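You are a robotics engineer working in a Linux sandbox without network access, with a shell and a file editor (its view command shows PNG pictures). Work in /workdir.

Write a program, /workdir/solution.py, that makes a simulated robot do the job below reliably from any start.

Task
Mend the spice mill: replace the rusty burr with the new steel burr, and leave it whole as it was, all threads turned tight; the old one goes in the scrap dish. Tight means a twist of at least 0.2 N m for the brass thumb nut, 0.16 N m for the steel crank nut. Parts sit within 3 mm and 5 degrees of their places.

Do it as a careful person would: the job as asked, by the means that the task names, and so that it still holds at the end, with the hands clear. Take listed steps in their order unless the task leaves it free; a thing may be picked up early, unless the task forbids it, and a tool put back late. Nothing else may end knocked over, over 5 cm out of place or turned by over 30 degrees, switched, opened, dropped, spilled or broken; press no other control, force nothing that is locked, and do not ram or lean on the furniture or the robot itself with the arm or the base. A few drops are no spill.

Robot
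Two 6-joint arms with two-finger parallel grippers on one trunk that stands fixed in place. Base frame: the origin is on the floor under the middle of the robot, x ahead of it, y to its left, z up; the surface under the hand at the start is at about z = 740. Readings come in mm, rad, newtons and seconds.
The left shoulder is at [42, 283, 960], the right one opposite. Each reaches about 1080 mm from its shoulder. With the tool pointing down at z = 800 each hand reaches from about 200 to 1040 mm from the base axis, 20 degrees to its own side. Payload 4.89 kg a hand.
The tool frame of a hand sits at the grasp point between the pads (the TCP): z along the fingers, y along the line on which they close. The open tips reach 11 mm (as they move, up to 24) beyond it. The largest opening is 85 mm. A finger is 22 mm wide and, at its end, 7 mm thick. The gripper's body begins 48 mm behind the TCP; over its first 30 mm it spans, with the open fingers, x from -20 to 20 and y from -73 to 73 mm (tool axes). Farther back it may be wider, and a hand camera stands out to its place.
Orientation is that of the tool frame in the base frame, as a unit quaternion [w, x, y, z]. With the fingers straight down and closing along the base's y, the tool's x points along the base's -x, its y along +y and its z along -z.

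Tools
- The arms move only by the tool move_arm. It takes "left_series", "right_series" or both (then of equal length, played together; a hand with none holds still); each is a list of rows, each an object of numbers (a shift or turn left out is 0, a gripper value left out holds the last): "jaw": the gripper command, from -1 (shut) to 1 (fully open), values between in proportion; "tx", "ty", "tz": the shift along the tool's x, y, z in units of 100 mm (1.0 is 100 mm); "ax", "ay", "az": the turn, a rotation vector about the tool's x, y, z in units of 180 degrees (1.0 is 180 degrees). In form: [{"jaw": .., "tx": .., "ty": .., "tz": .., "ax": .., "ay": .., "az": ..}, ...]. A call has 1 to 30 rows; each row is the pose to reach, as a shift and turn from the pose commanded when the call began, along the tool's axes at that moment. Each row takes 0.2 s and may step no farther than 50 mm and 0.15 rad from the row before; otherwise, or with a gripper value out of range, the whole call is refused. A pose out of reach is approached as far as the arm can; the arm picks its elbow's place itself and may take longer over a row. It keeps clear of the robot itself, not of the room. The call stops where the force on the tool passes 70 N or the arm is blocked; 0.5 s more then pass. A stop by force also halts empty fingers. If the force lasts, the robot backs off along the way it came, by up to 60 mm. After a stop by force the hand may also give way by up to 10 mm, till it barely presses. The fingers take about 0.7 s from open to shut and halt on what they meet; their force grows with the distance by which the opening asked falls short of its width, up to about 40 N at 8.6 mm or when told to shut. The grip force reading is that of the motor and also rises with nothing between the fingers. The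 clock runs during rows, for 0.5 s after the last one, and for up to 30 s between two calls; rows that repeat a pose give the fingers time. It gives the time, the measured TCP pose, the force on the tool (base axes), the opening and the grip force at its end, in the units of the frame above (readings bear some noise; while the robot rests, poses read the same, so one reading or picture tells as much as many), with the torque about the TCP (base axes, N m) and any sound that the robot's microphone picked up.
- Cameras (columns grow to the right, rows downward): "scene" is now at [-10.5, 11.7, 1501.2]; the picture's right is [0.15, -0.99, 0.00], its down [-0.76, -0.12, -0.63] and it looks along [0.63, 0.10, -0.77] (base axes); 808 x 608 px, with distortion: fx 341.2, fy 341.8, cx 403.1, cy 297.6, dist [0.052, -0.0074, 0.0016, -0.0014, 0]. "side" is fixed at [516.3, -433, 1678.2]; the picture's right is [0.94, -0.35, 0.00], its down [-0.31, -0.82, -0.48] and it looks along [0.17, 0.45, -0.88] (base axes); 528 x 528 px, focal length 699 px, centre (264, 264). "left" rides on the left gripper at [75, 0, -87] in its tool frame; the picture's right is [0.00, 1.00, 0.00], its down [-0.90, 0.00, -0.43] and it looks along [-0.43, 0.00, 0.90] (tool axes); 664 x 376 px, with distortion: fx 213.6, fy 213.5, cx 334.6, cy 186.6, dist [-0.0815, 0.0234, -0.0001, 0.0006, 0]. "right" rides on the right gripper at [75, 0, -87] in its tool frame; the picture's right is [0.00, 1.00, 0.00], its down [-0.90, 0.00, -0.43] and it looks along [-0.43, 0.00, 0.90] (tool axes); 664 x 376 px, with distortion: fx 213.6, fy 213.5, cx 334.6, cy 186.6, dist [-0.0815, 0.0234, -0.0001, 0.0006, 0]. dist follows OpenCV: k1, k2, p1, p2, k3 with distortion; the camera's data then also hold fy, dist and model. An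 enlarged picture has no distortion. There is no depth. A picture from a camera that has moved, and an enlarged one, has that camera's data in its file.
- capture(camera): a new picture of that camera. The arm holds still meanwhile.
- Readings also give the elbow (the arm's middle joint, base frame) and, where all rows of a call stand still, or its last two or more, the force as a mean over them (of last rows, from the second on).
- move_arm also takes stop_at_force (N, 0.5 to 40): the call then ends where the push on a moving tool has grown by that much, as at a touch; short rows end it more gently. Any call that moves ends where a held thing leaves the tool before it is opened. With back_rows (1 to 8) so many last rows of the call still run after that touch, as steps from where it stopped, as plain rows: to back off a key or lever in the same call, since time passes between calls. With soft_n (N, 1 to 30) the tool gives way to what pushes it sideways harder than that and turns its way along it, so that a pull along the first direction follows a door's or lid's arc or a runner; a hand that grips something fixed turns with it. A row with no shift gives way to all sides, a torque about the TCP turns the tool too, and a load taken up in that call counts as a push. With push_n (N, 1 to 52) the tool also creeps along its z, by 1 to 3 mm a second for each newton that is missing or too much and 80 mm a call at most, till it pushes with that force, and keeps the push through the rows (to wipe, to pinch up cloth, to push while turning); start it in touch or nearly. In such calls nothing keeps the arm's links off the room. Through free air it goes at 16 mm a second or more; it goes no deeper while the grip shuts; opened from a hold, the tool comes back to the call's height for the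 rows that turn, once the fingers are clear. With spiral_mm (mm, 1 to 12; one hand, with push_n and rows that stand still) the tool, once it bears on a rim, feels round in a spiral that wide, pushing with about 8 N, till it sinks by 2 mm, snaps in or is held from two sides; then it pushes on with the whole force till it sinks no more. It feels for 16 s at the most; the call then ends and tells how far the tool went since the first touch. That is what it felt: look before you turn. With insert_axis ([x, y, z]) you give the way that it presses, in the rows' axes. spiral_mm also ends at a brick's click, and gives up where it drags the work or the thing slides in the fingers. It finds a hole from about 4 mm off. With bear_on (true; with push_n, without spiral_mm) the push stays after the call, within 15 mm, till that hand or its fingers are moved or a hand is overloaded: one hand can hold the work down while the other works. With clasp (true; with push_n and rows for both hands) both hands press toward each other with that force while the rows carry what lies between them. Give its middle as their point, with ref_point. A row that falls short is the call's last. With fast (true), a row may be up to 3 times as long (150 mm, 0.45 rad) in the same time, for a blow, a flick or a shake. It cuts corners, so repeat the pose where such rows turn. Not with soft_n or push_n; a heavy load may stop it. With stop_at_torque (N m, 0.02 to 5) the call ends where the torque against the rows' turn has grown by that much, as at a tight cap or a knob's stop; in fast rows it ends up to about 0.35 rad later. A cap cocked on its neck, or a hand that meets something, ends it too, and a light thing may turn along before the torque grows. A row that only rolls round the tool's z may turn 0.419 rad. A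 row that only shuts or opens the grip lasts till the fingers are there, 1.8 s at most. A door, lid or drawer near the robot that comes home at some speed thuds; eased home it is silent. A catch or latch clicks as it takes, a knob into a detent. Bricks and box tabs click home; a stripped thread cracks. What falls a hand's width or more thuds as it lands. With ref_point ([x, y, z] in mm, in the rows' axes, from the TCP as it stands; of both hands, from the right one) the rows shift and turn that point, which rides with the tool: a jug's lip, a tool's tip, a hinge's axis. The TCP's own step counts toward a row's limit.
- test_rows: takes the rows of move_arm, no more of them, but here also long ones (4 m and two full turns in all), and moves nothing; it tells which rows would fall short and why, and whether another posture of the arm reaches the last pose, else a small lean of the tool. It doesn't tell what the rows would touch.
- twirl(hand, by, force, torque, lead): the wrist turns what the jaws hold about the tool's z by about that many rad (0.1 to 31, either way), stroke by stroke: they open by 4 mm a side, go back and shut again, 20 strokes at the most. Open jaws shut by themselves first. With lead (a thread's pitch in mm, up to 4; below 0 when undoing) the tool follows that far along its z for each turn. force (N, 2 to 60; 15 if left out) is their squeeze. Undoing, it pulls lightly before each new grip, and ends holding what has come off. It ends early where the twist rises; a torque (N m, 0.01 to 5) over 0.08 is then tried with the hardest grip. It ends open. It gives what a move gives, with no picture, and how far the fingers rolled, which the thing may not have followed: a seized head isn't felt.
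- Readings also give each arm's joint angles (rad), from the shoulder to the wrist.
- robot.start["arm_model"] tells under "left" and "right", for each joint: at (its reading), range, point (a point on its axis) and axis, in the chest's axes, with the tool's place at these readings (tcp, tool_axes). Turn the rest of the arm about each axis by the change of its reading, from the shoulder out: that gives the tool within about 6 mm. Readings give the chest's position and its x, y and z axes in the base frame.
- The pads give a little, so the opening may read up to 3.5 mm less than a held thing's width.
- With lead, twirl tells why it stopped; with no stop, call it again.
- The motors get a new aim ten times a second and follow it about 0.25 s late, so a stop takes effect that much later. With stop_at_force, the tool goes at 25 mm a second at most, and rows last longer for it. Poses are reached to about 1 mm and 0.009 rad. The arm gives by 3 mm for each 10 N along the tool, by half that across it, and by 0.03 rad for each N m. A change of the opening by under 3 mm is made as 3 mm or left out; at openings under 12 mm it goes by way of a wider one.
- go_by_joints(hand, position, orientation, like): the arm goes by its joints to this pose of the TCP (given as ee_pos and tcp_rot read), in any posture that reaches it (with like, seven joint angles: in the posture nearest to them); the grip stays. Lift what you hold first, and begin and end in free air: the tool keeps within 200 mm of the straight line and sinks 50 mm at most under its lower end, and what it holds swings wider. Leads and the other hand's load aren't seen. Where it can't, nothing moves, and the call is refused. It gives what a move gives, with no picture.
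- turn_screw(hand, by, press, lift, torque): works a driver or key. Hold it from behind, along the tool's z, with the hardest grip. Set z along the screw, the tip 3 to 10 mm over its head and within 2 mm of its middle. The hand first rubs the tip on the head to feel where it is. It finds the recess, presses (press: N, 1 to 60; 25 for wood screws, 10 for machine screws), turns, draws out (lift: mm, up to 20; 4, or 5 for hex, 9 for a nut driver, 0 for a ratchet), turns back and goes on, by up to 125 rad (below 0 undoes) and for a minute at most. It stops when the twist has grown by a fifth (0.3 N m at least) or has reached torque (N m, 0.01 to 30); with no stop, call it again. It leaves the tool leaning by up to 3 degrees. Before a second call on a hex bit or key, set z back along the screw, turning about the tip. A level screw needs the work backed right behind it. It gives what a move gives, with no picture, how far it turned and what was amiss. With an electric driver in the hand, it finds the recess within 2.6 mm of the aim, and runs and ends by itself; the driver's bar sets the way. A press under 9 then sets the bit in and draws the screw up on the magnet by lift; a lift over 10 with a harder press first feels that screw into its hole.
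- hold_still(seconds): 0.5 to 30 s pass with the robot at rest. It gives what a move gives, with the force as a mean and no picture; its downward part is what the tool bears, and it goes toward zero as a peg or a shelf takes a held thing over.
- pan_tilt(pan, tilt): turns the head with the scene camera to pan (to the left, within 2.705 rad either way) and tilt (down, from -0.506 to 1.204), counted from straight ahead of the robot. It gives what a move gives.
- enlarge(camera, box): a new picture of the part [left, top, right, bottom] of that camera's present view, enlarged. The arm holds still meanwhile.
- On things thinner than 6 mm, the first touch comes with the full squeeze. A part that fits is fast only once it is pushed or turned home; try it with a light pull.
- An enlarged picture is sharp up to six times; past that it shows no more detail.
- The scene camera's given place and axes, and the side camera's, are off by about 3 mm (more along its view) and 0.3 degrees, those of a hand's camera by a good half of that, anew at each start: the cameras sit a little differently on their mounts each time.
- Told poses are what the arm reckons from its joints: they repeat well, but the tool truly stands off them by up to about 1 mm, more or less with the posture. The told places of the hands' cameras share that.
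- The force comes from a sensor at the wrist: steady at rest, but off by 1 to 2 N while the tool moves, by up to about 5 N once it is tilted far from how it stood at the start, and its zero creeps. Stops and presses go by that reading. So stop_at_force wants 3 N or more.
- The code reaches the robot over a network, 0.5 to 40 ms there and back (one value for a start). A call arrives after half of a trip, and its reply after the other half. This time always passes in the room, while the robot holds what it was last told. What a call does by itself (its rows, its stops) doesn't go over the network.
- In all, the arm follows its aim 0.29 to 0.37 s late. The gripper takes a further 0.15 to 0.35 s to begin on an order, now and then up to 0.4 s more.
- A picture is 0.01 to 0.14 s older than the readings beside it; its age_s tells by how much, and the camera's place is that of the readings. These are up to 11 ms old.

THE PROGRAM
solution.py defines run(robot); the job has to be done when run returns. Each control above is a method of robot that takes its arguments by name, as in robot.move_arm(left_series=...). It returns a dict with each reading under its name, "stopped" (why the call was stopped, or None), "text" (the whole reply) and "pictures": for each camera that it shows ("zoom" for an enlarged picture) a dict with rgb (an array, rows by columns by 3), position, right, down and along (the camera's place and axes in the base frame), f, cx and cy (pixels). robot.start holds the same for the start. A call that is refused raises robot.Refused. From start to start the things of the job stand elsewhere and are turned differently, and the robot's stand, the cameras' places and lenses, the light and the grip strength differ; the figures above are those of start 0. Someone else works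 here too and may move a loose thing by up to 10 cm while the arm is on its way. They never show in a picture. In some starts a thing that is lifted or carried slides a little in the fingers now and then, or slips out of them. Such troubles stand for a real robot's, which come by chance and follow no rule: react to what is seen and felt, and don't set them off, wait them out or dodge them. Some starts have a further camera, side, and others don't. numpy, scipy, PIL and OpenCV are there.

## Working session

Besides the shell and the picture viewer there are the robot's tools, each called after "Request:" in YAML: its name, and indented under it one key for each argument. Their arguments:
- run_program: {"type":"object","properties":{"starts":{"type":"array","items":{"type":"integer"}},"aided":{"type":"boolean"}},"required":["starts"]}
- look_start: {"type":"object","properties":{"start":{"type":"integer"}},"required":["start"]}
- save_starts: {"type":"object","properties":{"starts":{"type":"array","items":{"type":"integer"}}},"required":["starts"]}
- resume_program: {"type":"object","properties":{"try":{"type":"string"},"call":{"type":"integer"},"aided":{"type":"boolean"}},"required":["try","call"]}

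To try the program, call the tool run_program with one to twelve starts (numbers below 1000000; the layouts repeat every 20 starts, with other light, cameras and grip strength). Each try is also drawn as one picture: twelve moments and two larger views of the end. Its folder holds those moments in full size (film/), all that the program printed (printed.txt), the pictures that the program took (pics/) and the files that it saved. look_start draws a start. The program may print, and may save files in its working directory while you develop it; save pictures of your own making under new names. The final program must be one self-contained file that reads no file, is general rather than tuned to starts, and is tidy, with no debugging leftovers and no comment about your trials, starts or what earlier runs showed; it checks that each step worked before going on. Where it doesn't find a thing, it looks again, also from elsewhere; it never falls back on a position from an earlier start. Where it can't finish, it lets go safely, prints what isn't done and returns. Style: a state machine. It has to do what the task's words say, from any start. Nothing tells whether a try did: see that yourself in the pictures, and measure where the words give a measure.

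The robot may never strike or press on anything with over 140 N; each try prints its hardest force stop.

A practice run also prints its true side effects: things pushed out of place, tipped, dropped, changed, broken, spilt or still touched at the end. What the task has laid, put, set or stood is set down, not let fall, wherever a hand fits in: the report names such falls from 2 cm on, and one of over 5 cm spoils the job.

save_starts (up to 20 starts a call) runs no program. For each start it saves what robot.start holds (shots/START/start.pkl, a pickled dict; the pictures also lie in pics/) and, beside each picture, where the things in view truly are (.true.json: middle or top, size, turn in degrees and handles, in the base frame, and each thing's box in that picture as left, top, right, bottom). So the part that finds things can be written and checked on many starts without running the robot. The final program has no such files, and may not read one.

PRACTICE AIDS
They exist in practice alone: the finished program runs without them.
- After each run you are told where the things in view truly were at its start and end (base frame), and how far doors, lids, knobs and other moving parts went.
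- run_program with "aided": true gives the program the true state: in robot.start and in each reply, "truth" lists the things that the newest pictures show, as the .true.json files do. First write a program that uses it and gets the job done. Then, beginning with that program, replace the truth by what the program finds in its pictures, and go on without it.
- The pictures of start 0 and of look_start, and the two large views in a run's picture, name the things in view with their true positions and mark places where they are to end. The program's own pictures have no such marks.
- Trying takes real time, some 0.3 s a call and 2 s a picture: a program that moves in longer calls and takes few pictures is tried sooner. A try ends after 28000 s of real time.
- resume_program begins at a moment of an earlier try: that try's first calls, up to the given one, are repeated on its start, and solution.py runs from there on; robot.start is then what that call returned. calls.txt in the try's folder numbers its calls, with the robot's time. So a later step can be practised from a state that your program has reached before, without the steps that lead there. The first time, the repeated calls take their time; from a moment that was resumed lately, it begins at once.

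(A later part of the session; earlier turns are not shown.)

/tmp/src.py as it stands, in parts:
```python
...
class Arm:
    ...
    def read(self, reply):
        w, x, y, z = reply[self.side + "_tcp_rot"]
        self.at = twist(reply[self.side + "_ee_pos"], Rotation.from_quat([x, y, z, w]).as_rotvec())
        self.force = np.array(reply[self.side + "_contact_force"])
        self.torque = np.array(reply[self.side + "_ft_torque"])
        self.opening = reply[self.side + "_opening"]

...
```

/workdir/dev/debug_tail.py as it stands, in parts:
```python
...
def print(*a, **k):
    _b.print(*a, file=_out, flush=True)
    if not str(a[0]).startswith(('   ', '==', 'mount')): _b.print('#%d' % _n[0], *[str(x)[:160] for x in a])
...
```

Request:
run_program:
  starts: [4,8,9,10,11,12,13,14]

```text
start 4: the program ran to its end; ended at 763 s after 331 calls; force stops 0; side effects: none; picture: runs/018_start4/film.png
truly, at the start (base frame, mm): wooden spice mill middle [512.0, 100.0, 836.0], turned -102.0 degrees; steel burr middle [679.0, 407.0, 786.0], turned 111.0 degrees; copper hopper middle [512.0, 100.0, 873.0], turned -57.0 degrees; mill crank middle [479.0, 78.0, 925.0], turned -147.0 degrees; brass thumb nut middle [467.0, 168.0, 853.0], turned -102.0 degrees; brass thumb nut middle [557.0, 31.0, 853.0], turned -102.0 degrees; steel crank nut middle [512.0, 100.0, 927.0], turned -102.0 degrees; rusty burr middle [512.0, 100.0, 880.0], turned -147.0 degrees; spice scrap top [722.0, -65.0, 744.0], turned -61.0 degrees; spice mill drawer middle [488.0, 105.0, 774.0], slid to 0.0 (shut 0.0, open 70.0); scrap dish middle [722.0, -65.0, 752.0], turned -61.0 degrees
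truly, at the end (base frame, mm): wooden spice mill middle [512.0, 101.0, 836.0], turned -102.0 degrees; steel burr middle [512.0, 102.0, 880.0], turned 32.0 degrees; copper hopper middle [511.0, 101.0, 873.0], turned -58.0 degrees; mill crank middle [479.0, 81.0, 925.0], turned -148.0 degrees; brass thumb nut middle [467.0, 170.0, 853.0], turned -96.0 degrees; brass thumb nut middle [556.0, 32.0, 853.0], turned 176.0 degrees; steel crank nut middle [512.0, 101.0, 927.0], turned -148.0 degrees; rusty burr middle [717.0, -60.0, 782.0], turned -139.0 degrees; spice scrap top [722.0, -65.0, 744.0], turned -61.0 degrees
truly, parts that move: spice mill drawer slides from 0 (shut) to 70 (open) mm: 0 at the start, 0 to 0 on the way, 0 at the end
#331 The mill is mended.
#331 END real 797s sim 763s

start 8: the program ran to its end; ended at 827 s after 341 calls; force stops 0; side effects: none; picture: runs/018_start8/film.png
truly, at the start (base frame, mm): wooden spice mill middle [601.0, 231.0, 836.0], turned -98.0 degrees; steel burr middle [544.0, 519.0, 778.0], turned -140.0 degrees; copper hopper middle [601.0, 231.0, 873.0], turned -53.0 degrees; mill crank middle [570.0, 208.0, 925.0], turned -143.0 degrees; brass thumb nut middle [551.0, 297.0, 853.0], turned -98.0 degrees; brass thumb nut middle [651.0, 166.0, 853.0], turned -98.0 degrees; steel crank nut middle [601.0, 231.0, 927.0], turned -98.0 degrees; rusty burr middle [601.0, 231.0, 880.0], turned -143.0 degrees; spice scrap top [638.0, -32.0, 744.0], turned -99.0 degrees; spare part board middle [602.0, 409.0, 750.0], turned -74.0 degrees; spice mill drawer middle [577.0, 235.0, 774.0], slid to 0.0 (shut 0.0, open 70.0)
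truly, at the end (base frame, mm): wooden spice mill middle [601.0, 234.0, 836.0], turned -98.0 degrees; steel burr middle [601.0, 234.0, 880.0], turned -144.0 degrees; copper hopper middle [601.0, 233.0, 873.0], turned -53.0 degrees; mill crank middle [570.0, 211.0, 925.0], turned -143.0 degrees; brass thumb nut middle [552.0, 299.0, 853.0], turned -166.0 degrees; brass thumb nut middle [650.0, 168.0, 853.0], turned -180.0 degrees; steel crank nut middle [601.0, 234.0, 927.0], turned 177.0 degrees; rusty burr middle [634.0, -26.0, 782.0], turned -177.0 degrees; spice scrap top [638.0, -32.0, 744.0], turned -99.0 degrees
truly, parts that move: spice mill drawer slides from 0 (shut) to 70 (open) mm: 0 at the start, 0 to 0 on the way, 0 at the end
#341 The mill is mended.
#341 END real 848s sim 827s

start 9: the program ran to its end; ended at 813 s after 334 calls; force stops 0; side effects: none; picture: runs/018_start9/film.png
truly, at the start (base frame, mm): wooden spice mill middle [432.0, 5.0, 836.0], turned -116.0 degrees; steel burr middle [608.0, 369.0, 778.0], turned -11.0 degrees; copper hopper middle [432.0, 5.0, 873.0], turned -71.0 degrees; mill crank middle [396.0, -8.0, 925.0], turned -161.0 degrees; brass thumb nut middle [406.0, 83.0, 853.0], turned -116.0 degrees; brass thumb nut middle [459.0, -72.0, 853.0], turned -116.0 degrees; steel crank nut middle [432.0, 5.0, 927.0], turned -116.0 degrees; rusty burr middle [432.0, 5.0, 880.0], turned -161.0 degrees; spice scrap top [558.0, -203.0, 744.0], turned -93.0 degrees; scrap dish middle [558.0, -203.0, 752.0], turned -93.0 degrees; spare part board middle [574.0, 233.0, 750.0], turned -55.0 degrees
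truly, at the end (base frame, mm): wooden spice mill middle [434.0, 8.0, 836.0], turned -116.0 degrees; steel burr middle [434.0, 8.0, 880.0], turned -71.0 degrees; copper hopper middle [434.0, 9.0, 873.0], turned -72.0 degrees; mill crank middle [397.0, -5.0, 925.0], turned -161.0 degrees; brass thumb nut middle [408.0, 86.0, 853.0], turned 137.0 degrees; brass thumb nut middle [461.0, -69.0, 853.0], turned -139.0 degrees; steel crank nut middle [434.0, 8.0, 927.0], turned 172.0 degrees; rusty burr middle [556.0, -208.0, 782.0], turned -149.0 degrees; spice scrap top [558.0, -203.0, 744.0], turned -93.0 degrees; striped t-shirt middle [624.0, 626.0, 771.0], its own corners (two of the hem, then the upper outer ends) [[658.0, 598.0, 742.0], [600.0, 609.0, 741.0], [538.0, 594.0, 741.0], [672.0, 663.0, 741.0]], the middle of its top edge [560.0, 645.0, 759.0], 20% lying open
truly, parts that move: spice mill drawer slides from 0 (shut) to 70 (open) mm: 0 at the start, 0 to 0 on the way, 0 at the end
#334 The mill is mended.
#334 END real 854s sim 813s

start 10: the program ran to its end; ended at 806 s after 333 calls; force stops 0; side effects: none; picture: runs/018_start10/film.png
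truly, at the start (base frame, mm): wooden spice mill middle [626.0, 115.0, 836.0], turned -137.0 degrees; steel burr middle [649.0, 474.0, 786.0], turned 121.0 degrees; copper hopper middle [626.0, 115.0, 873.0], turned -92.0 degrees; mill crank middle [587.0, 117.0, 925.0], turned 178.0 degrees; brass thumb nut middle [629.0, 197.0, 853.0], turned -137.0 degrees; brass thumb nut middle [623.0, 33.0, 853.0], turned -137.0 degrees; steel crank nut middle [626.0, 115.0, 927.0], turned -137.0 degrees; rusty burr middle [626.0, 115.0, 880.0], turned 178.0 degrees; spice scrap top [673.0, -90.0, 744.0], turned -99.0 degrees; scrap dish middle [673.0, -90.0, 752.0], turned -99.0 degrees; spice mill drawer middle [610.0, 133.0, 774.0], slid to 0.0 (shut 0.0, open 70.0); spare part board middle [618.0, 442.0, 750.0], turned -68.0 degrees
truly, at the end (base frame, mm): wooden spice mill middle [627.0, 113.0, 836.0], turned -138.0 degrees; steel burr middle [627.0, 114.0, 880.0], turned 86.0 degrees; copper hopper middle [627.0, 113.0, 873.0], turned -94.0 degrees; mill crank middle [589.0, 116.0, 925.0], turned 176.0 degrees; brass thumb nut middle [631.0, 195.0, 853.0], turned 149.0 degrees; brass thumb nut middle [623.0, 31.0, 853.0], turned 143.0 degrees; steel crank nut middle [627.0, 113.0, 927.0], turned 173.0 degrees; rusty burr middle [672.0, -88.0, 782.0], turned 161.0 degrees; spice scrap top [673.0, -90.0, 744.0], turned -99.0 degrees; spare part board middle [618.0, 442.0, 750.0], turned -68.0 degrees
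truly, parts that move: spice mill drawer slides from 0 (shut) to 70 (open) mm: 0 at the start, 0 to 0 on the way, 0 at the end
#333 The mill is mended.
#333 END real 840s sim 806s

start 11: the program ran to its end; ended at 777 s after 324 calls; force stops 0; side effects: none; picture: runs/018_start11/film.png
truly, at the start (base frame, mm): wooden spice mill middle [480.0, -1.0, 836.0], turned -116.0 degrees; steel burr middle [624.0, 373.0, 786.0], turned 69.0 degrees; copper hopper middle [480.0, -1.0, 873.0], turned -71.0 degrees; mill crank middle [444.0, -14.0, 925.0], turned -161.0 degrees; brass thumb nut middle [454.0, 76.0, 853.0], turned -116.0 degrees; brass thumb nut middle [507.0, -79.0, 853.0], turned -116.0 degrees; steel crank nut middle [480.0, -1.0, 927.0], turned -116.0 degrees; rusty burr middle [480.0, -1.0, 880.0], turned -161.0 degrees; spice scrap top [648.0, -153.0, 744.0], turned -90.0 degrees
truly, at the end (base frame, mm): wooden spice mill middle [479.0, -2.0, 836.0], turned -116.0 degrees; steel burr middle [480.0, -2.0, 880.0], turned 19.0 degrees; copper hopper middle [480.0, -2.0, 873.0], turned -72.0 degrees; mill crank middle [443.0, -14.0, 925.0], turned -161.0 degrees; brass thumb nut middle [453.0, 76.0, 853.0], turned -113.0 degrees; brass thumb nut middle [506.0, -79.0, 853.0], turned -137.0 degrees; steel crank nut middle [479.0, -2.0, 927.0], turned -162.0 degrees; rusty burr middle [648.0, -154.0, 782.0], turned -147.0 degrees; spice scrap top [648.0, -153.0, 744.0], turned -90.0 degrees
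truly, parts that move: spice mill drawer slides from 0 (shut) to 70 (open) mm: 0 at the start, 0 to 0 on the way, 0 at the end
#324 The mill is mended.
#324 END real 820s sim 776s

start 12: the program ran to its end; ended at 769 s after 329 calls; force stops 0; side effects: none; picture: runs/018_start12/film.png
truly, at the start (base frame, mm): wooden spice mill middle [427.0, 118.0, 836.0], turned -97.0 degrees; steel burr middle [523.0, 328.0, 786.0], turned 159.0 degrees; copper hopper middle [427.0, 118.0, 873.0], turned -52.0 degrees; mill crank middle [397.0, 94.0, 925.0], turned -142.0 degrees; brass thumb nut middle [376.0, 183.0, 853.0], turned -97.0 degrees; brass thumb nut middle [478.0, 54.0, 853.0], turned -97.0 degrees; steel crank nut middle [427.0, 118.0, 927.0], turned -97.0 degrees; rusty burr middle [427.0, 118.0, 880.0], turned -142.0 degrees; spice scrap top [554.0, -60.0, 744.0], turned -94.0 degrees; scrap dish middle [554.0, -60.0, 752.0], turned -94.0 degrees; spice mill drawer middle [403.0, 121.0, 774.0], slid to 0.0 (shut 0.0, open 70.0); spare part board middle [563.0, 366.0, 750.0], turned -105.0 degrees
truly, at the end (base frame, mm): wooden spice mill middle [428.0, 119.0, 836.0], turned -96.0 degrees; steel burr middle [428.0, 119.0, 880.0], turned 129.0 degrees; copper hopper middle [427.0, 118.0, 873.0], turned -51.0 degrees; mill crank middle [397.0, 94.0, 925.0], turned -141.0 degrees; brass thumb nut middle [377.0, 183.0, 853.0], turned -145.0 degrees; brass thumb nut middle [479.0, 54.0, 853.0], turned -133.0 degrees; steel crank nut middle [428.0, 119.0, 927.0], turned -163.0 degrees; rusty burr middle [554.0, -61.0, 782.0], turned -126.0 degrees; spice scrap top [554.0, -60.0, 744.0], turned -94.0 degrees; striped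 t-shirt middle [624.0, 726.0, 771.0], its own corners (two of the hem, then the upper outer ends) [[658.0, 698.0, 742.0], [600.0, 709.0, 741.0], [538.0, 694.0, 741.0], [672.0, 763.0, 741.0]], the middle of its top edge [560.0, 745.0, 759.0], 20% lying open
truly, parts that move: spice mill drawer slides from 0 (shut) to 70 (open) mm: 0 at the start, 0 to 0 on the way, 0 at the end
#329 The mill is mended.
#329 END real 803s sim 769s

start 13: the program ran to its end; ended at 797 s after 331 calls; force stops 0; side effects: none; picture: runs/018_start13/film.png
truly, at the start (base frame, mm): wooden spice mill middle [368.0, 77.0, 836.0], turned -126.0 degrees; steel burr middle [491.0, 376.0, 786.0], turned -145.0 degrees; copper hopper middle [368.0, 77.0, 873.0], turned -81.0 degrees; mill crank middle [329.0, 71.0, 925.0], turned -171.0 degrees; brass thumb nut middle [355.0, 158.0, 853.0], turned -126.0 degrees; brass thumb nut middle [380.0, -4.0, 853.0], turned -126.0 degrees; steel crank nut middle [368.0, 77.0, 927.0], turned -126.0 degrees; rusty burr middle [368.0, 77.0, 880.0], turned -171.0 degrees; spice scrap top [479.0, -132.0, 744.0], turned -63.0 degrees; scrap dish middle [479.0, -132.0, 752.0], turned -63.0 degrees; spice mill drawer middle [348.0, 91.0, 774.0], slid to 0.0 (shut 0.0, open 70.0); spare part board middle [492.0, 338.0, 750.0], turned -100.0 degrees; spice mill leaflet middle [725.0, 112.0, 873.0], turned -74.0 degrees
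truly, at the end (base frame, mm): wooden spice mill middle [367.0, 76.0, 836.0], turned -126.0 degrees; steel burr middle [367.0, 76.0, 880.0], turned -171.0 degrees; copper hopper middle [367.0, 76.0, 873.0], turned -81.0 degrees; mill crank middle [329.0, 70.0, 925.0], turned -171.0 degrees; brass thumb nut middle [354.0, 157.0, 853.0], turned -172.0 degrees; brass thumb nut middle [380.0, -5.0, 853.0], turned -155.0 degrees; steel crank nut middle [367.0, 76.0, 927.0], turned 119.0 degrees; rusty burr middle [481.0, -132.0, 782.0], turned 150.0 degrees; spice scrap top [479.0, -132.0, 744.0], turned -63.0 degrees; striped t-shirt middle [574.0, 676.0, 771.0], its own corners (two of the hem, then the upper outer ends) [[608.0, 648.0, 742.0], [550.0, 659.0, 741.0], [488.0, 644.0, 741.0], [622.0, 713.0, 741.0]], the middle of its top edge [510.0, 695.0, 759.0], 20% lying open
truly, parts that move: spice mill drawer slides from 0 (shut) to 70 (open) mm: 0 at the start, 0 to 0 on the way, 0 at the end
#331 The mill is mended.
#331 END real 825s sim 797s

start 14: the program ran to its end; ended at 740 s after 313 calls; force stops 0; side effects: none; picture: runs/018_start14/film.png
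truly, at the start (base frame, mm): wooden spice mill middle [362.0, 219.0, 836.0], turned -83.0 degrees; steel burr middle [558.0, 327.0, 786.0], turned -30.0 degrees; copper hopper middle [362.0, 219.0, 873.0], turned -38.0 degrees; mill crank middle [339.0, 188.0, 925.0], turned -128.0 degrees; brass thumb nut middle [298.0, 269.0, 853.0], turned -83.0 degrees; brass thumb nut middle [427.0, 169.0, 853.0], turned -83.0 degrees; steel crank nut middle [362.0, 219.0, 927.0], turned -83.0 degrees; rusty burr middle [362.0, 219.0, 880.0], turned -128.0 degrees; spice scrap top [550.0, -209.0, 744.0], turned -64.0 degrees; striped t-shirt middle [624.0, 626.0, 771.0], its own corners (two of the hem, then the upper outer ends) [[658.0, 598.0, 742.0], [600.0, 609.0, 741.0], [538.0, 594.0, 741.0], [672.0, 663.0, 741.0]], the middle of its top edge [560.0, 645.0, 759.0], 20% lying open; scrap dish middle [550.0, -209.0, 752.0], turned -64.0 degrees; spice mill leaflet middle [793.0, -41.0, 873.0], turned -91.0 degrees
truly, at the end (base frame, mm): wooden spice mill middle [362.0, 220.0, 836.0], turned -83.0 degrees; steel burr middle [362.0, 220.0, 880.0], turned -38.0 degrees; copper hopper middle [362.0, 219.0, 873.0], turned -38.0 degrees; mill crank middle [338.0, 189.0, 925.0], turned -127.0 degrees; brass thumb nut middle [297.0, 270.0, 853.0], turned -131.0 degrees; brass thumb nut middle [426.0, 169.0, 853.0], turned -146.0 degrees; steel crank nut middle [362.0, 220.0, 927.0], turned -180.0 degrees; rusty burr middle [550.0, -210.0, 782.0], turned -142.0 degrees; spice scrap top [550.0, -209.0, 744.0], turned -64.0 degrees; striped t-shirt middle [624.0, 626.0, 771.0], its own corners (two of the hem, then the upper outer ends) [[658.0, 598.0, 742.0], [600.0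, 609.0, 741.0], [538.0, 594.0, 741.0], [672.0, 663.0, 741.0]], the middle of its top edge [560.0, 645.0, 759.0], 20% lying open
truly, parts that move: spice mill drawer slides from 0 (shut) to 70 (open) mm: 0 at the start, 0 to 0 on the way, 0 at the end
#313 The mill is mended.
#313 END real 816s sim 740s
```

View /workdir/runs/018_start14/film.png

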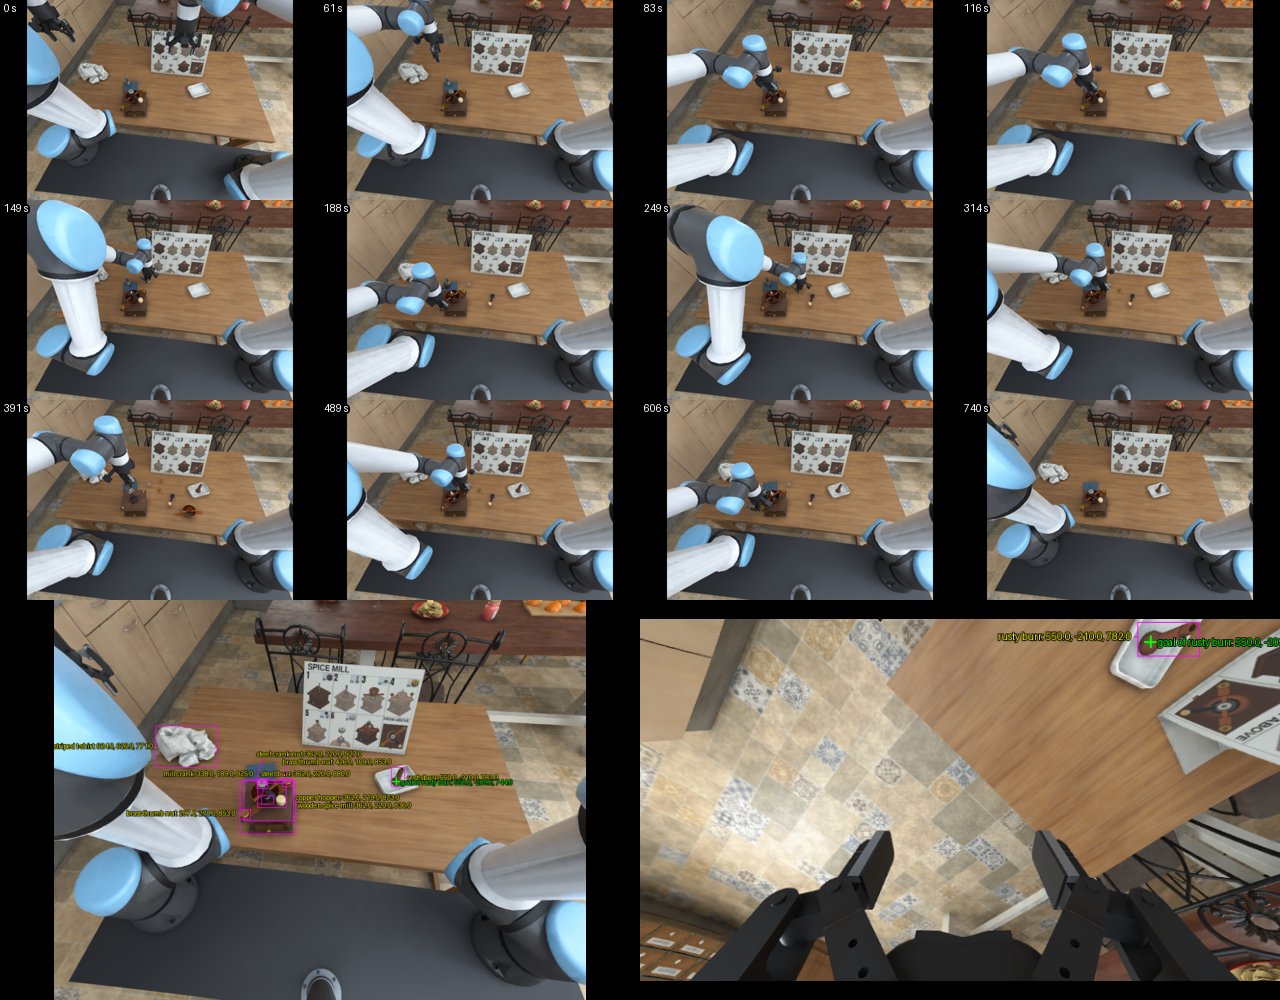

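```bash
cd /workdir && cat > dev/stats.py <<'EOF'
import sys,re,glob,numpy as np,collections
np.set_printoptions(precision=2,suppress=True)
for f in sorted(glob.glob('/workdir/runs/%s_*/debug.txt'%sys.argv[1])):
    L=open(f).read().split('\n'); st=collections.Counter(l.split()[1] for l in L if l.startswith('=='))
    sup=collections.defaultdict(list); slides=[]
    for l in L:
        m=re.match(r'\s+fit (\w+) .* sup ([\d.]+)',l)
        if m: sup[m[1]].append(float(m[2]))
        m=re.match(r'\s+held (.*) d \[(.*?)\] turn \[(.*?)\] sup ([\d.]+) pic (\d+)',l)
        if m:
            d=np.array(m[2].split(),float); t=np.array(m[3].split(),float); sup['held'].append(float(m[4]))
            if abs(d).max()>2.2 or abs(t).max()>3.5: slides.append('%s#%s %s %s'%(m[1][:9],m[5],np.round(d,1),np.round(t)))
    print(f.split('/')[-2],'spirals',sum('spiral_mm' in l for l in L),'wiggles',sum("{'push_n': 4}" in l for l in L),{k:v for k,v in st.items() if k in('LOCATE','RECOVER','GIVE_UP')},'APP',st['APPROACH'],'med',{k[:5]:round(float(np.median(v)),2) for k,v in sup.items() if k in('MILL','held','DISH')},'minheld',min(sup['held'] or [0]))
    for s in slides: print('    ',s)
    for l in L:
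        if 'SOUND' in l or (l and not l.startswith(('   ','==','mount','END','The mill'))): print('    !',l[:170])
EOF
python3 dev/stats.py 018
```

```text
018_start10 spirals 2 wiggles 0 {} APP 12 med {'MILL': 0.75, 'held': 0.78, 'DISH': 0.8} minheld 0.62
018_start11 spirals 1 wiggles 0 {} APP 12 med {'MILL': 0.74, 'held': 0.77, 'DISH': 0.94} minheld 0.6
018_start12 spirals 2 wiggles 0 {} APP 12 med {'MILL': 0.79, 'held': 0.81, 'DISH': 0.88} minheld 0.69
     steel cra#50 [-0.2 -1.3 -2.8] [-0.  0.  0.]
018_start13 spirals 3 wiggles 0 {} APP 12 med {'MILL': 0.78, 'held': 0.79, 'DISH': 0.88} minheld 0.67
018_start14 spirals 0 wiggles 0 {} APP 12 med {'MILL': 0.74, 'held': 0.77, 'DISH': 0.85} minheld 0.66
018_start4 spirals 1 wiggles 0 {} APP 12 med {'MILL': 0.74, 'held': 0.74, 'DISH': 0.92} minheld 0.6
     hopper#135 [0.1 0.6 2.9] [-0. -0.  2.]
     hopper#185 [0.2 0.6 2.6] [-0. -0.  3.]
018_start8 spirals 2 wiggles 0 {} APP 12 med {'MILL': 0.76, 'held': 0.8, 'DISH': 0.75} minheld 0.68
     steel cra#49 [-0.3  0.1 -2.8] [ 0.  0. -0.]
018_start9 spirals 3 wiggles 0 {} APP 12 med {'MILL': 0.77, 'held': 0.78, 'DISH': 0.79} minheld 0.57
```

```bash
cd /workdir && ls view | head -30; ls runs/001*/pics runs/002*/pics | head -40
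```

```text
a.png
b.png
c.png
left0.png
left1.png
m.png
scene0.png
scene1.png
side0.png
side1.png
runs/002_start0/pics:
000_left.json
000_left.png
000_right.json
000_right.png
000_scene.json
000_scene.png
000_side.json
000_side.png
002_zoom.json
002_zoom.png
003_zoom.json
003_zoom.png
004_zoom.json
004_zoom.png
005_zoom.json
005_zoom.png
007_left.json
007_left.png
008_zoom.json
008_zoom.png
011_left.json
011_left.png
012_zoom.json
012_zoom.png
015_left.json
015_left.png
016_zoom.json
016_zoom.png
019_zoom.json
019_zoom.pngls: cannot access 'runs/001*/pics': No such file or directory
```

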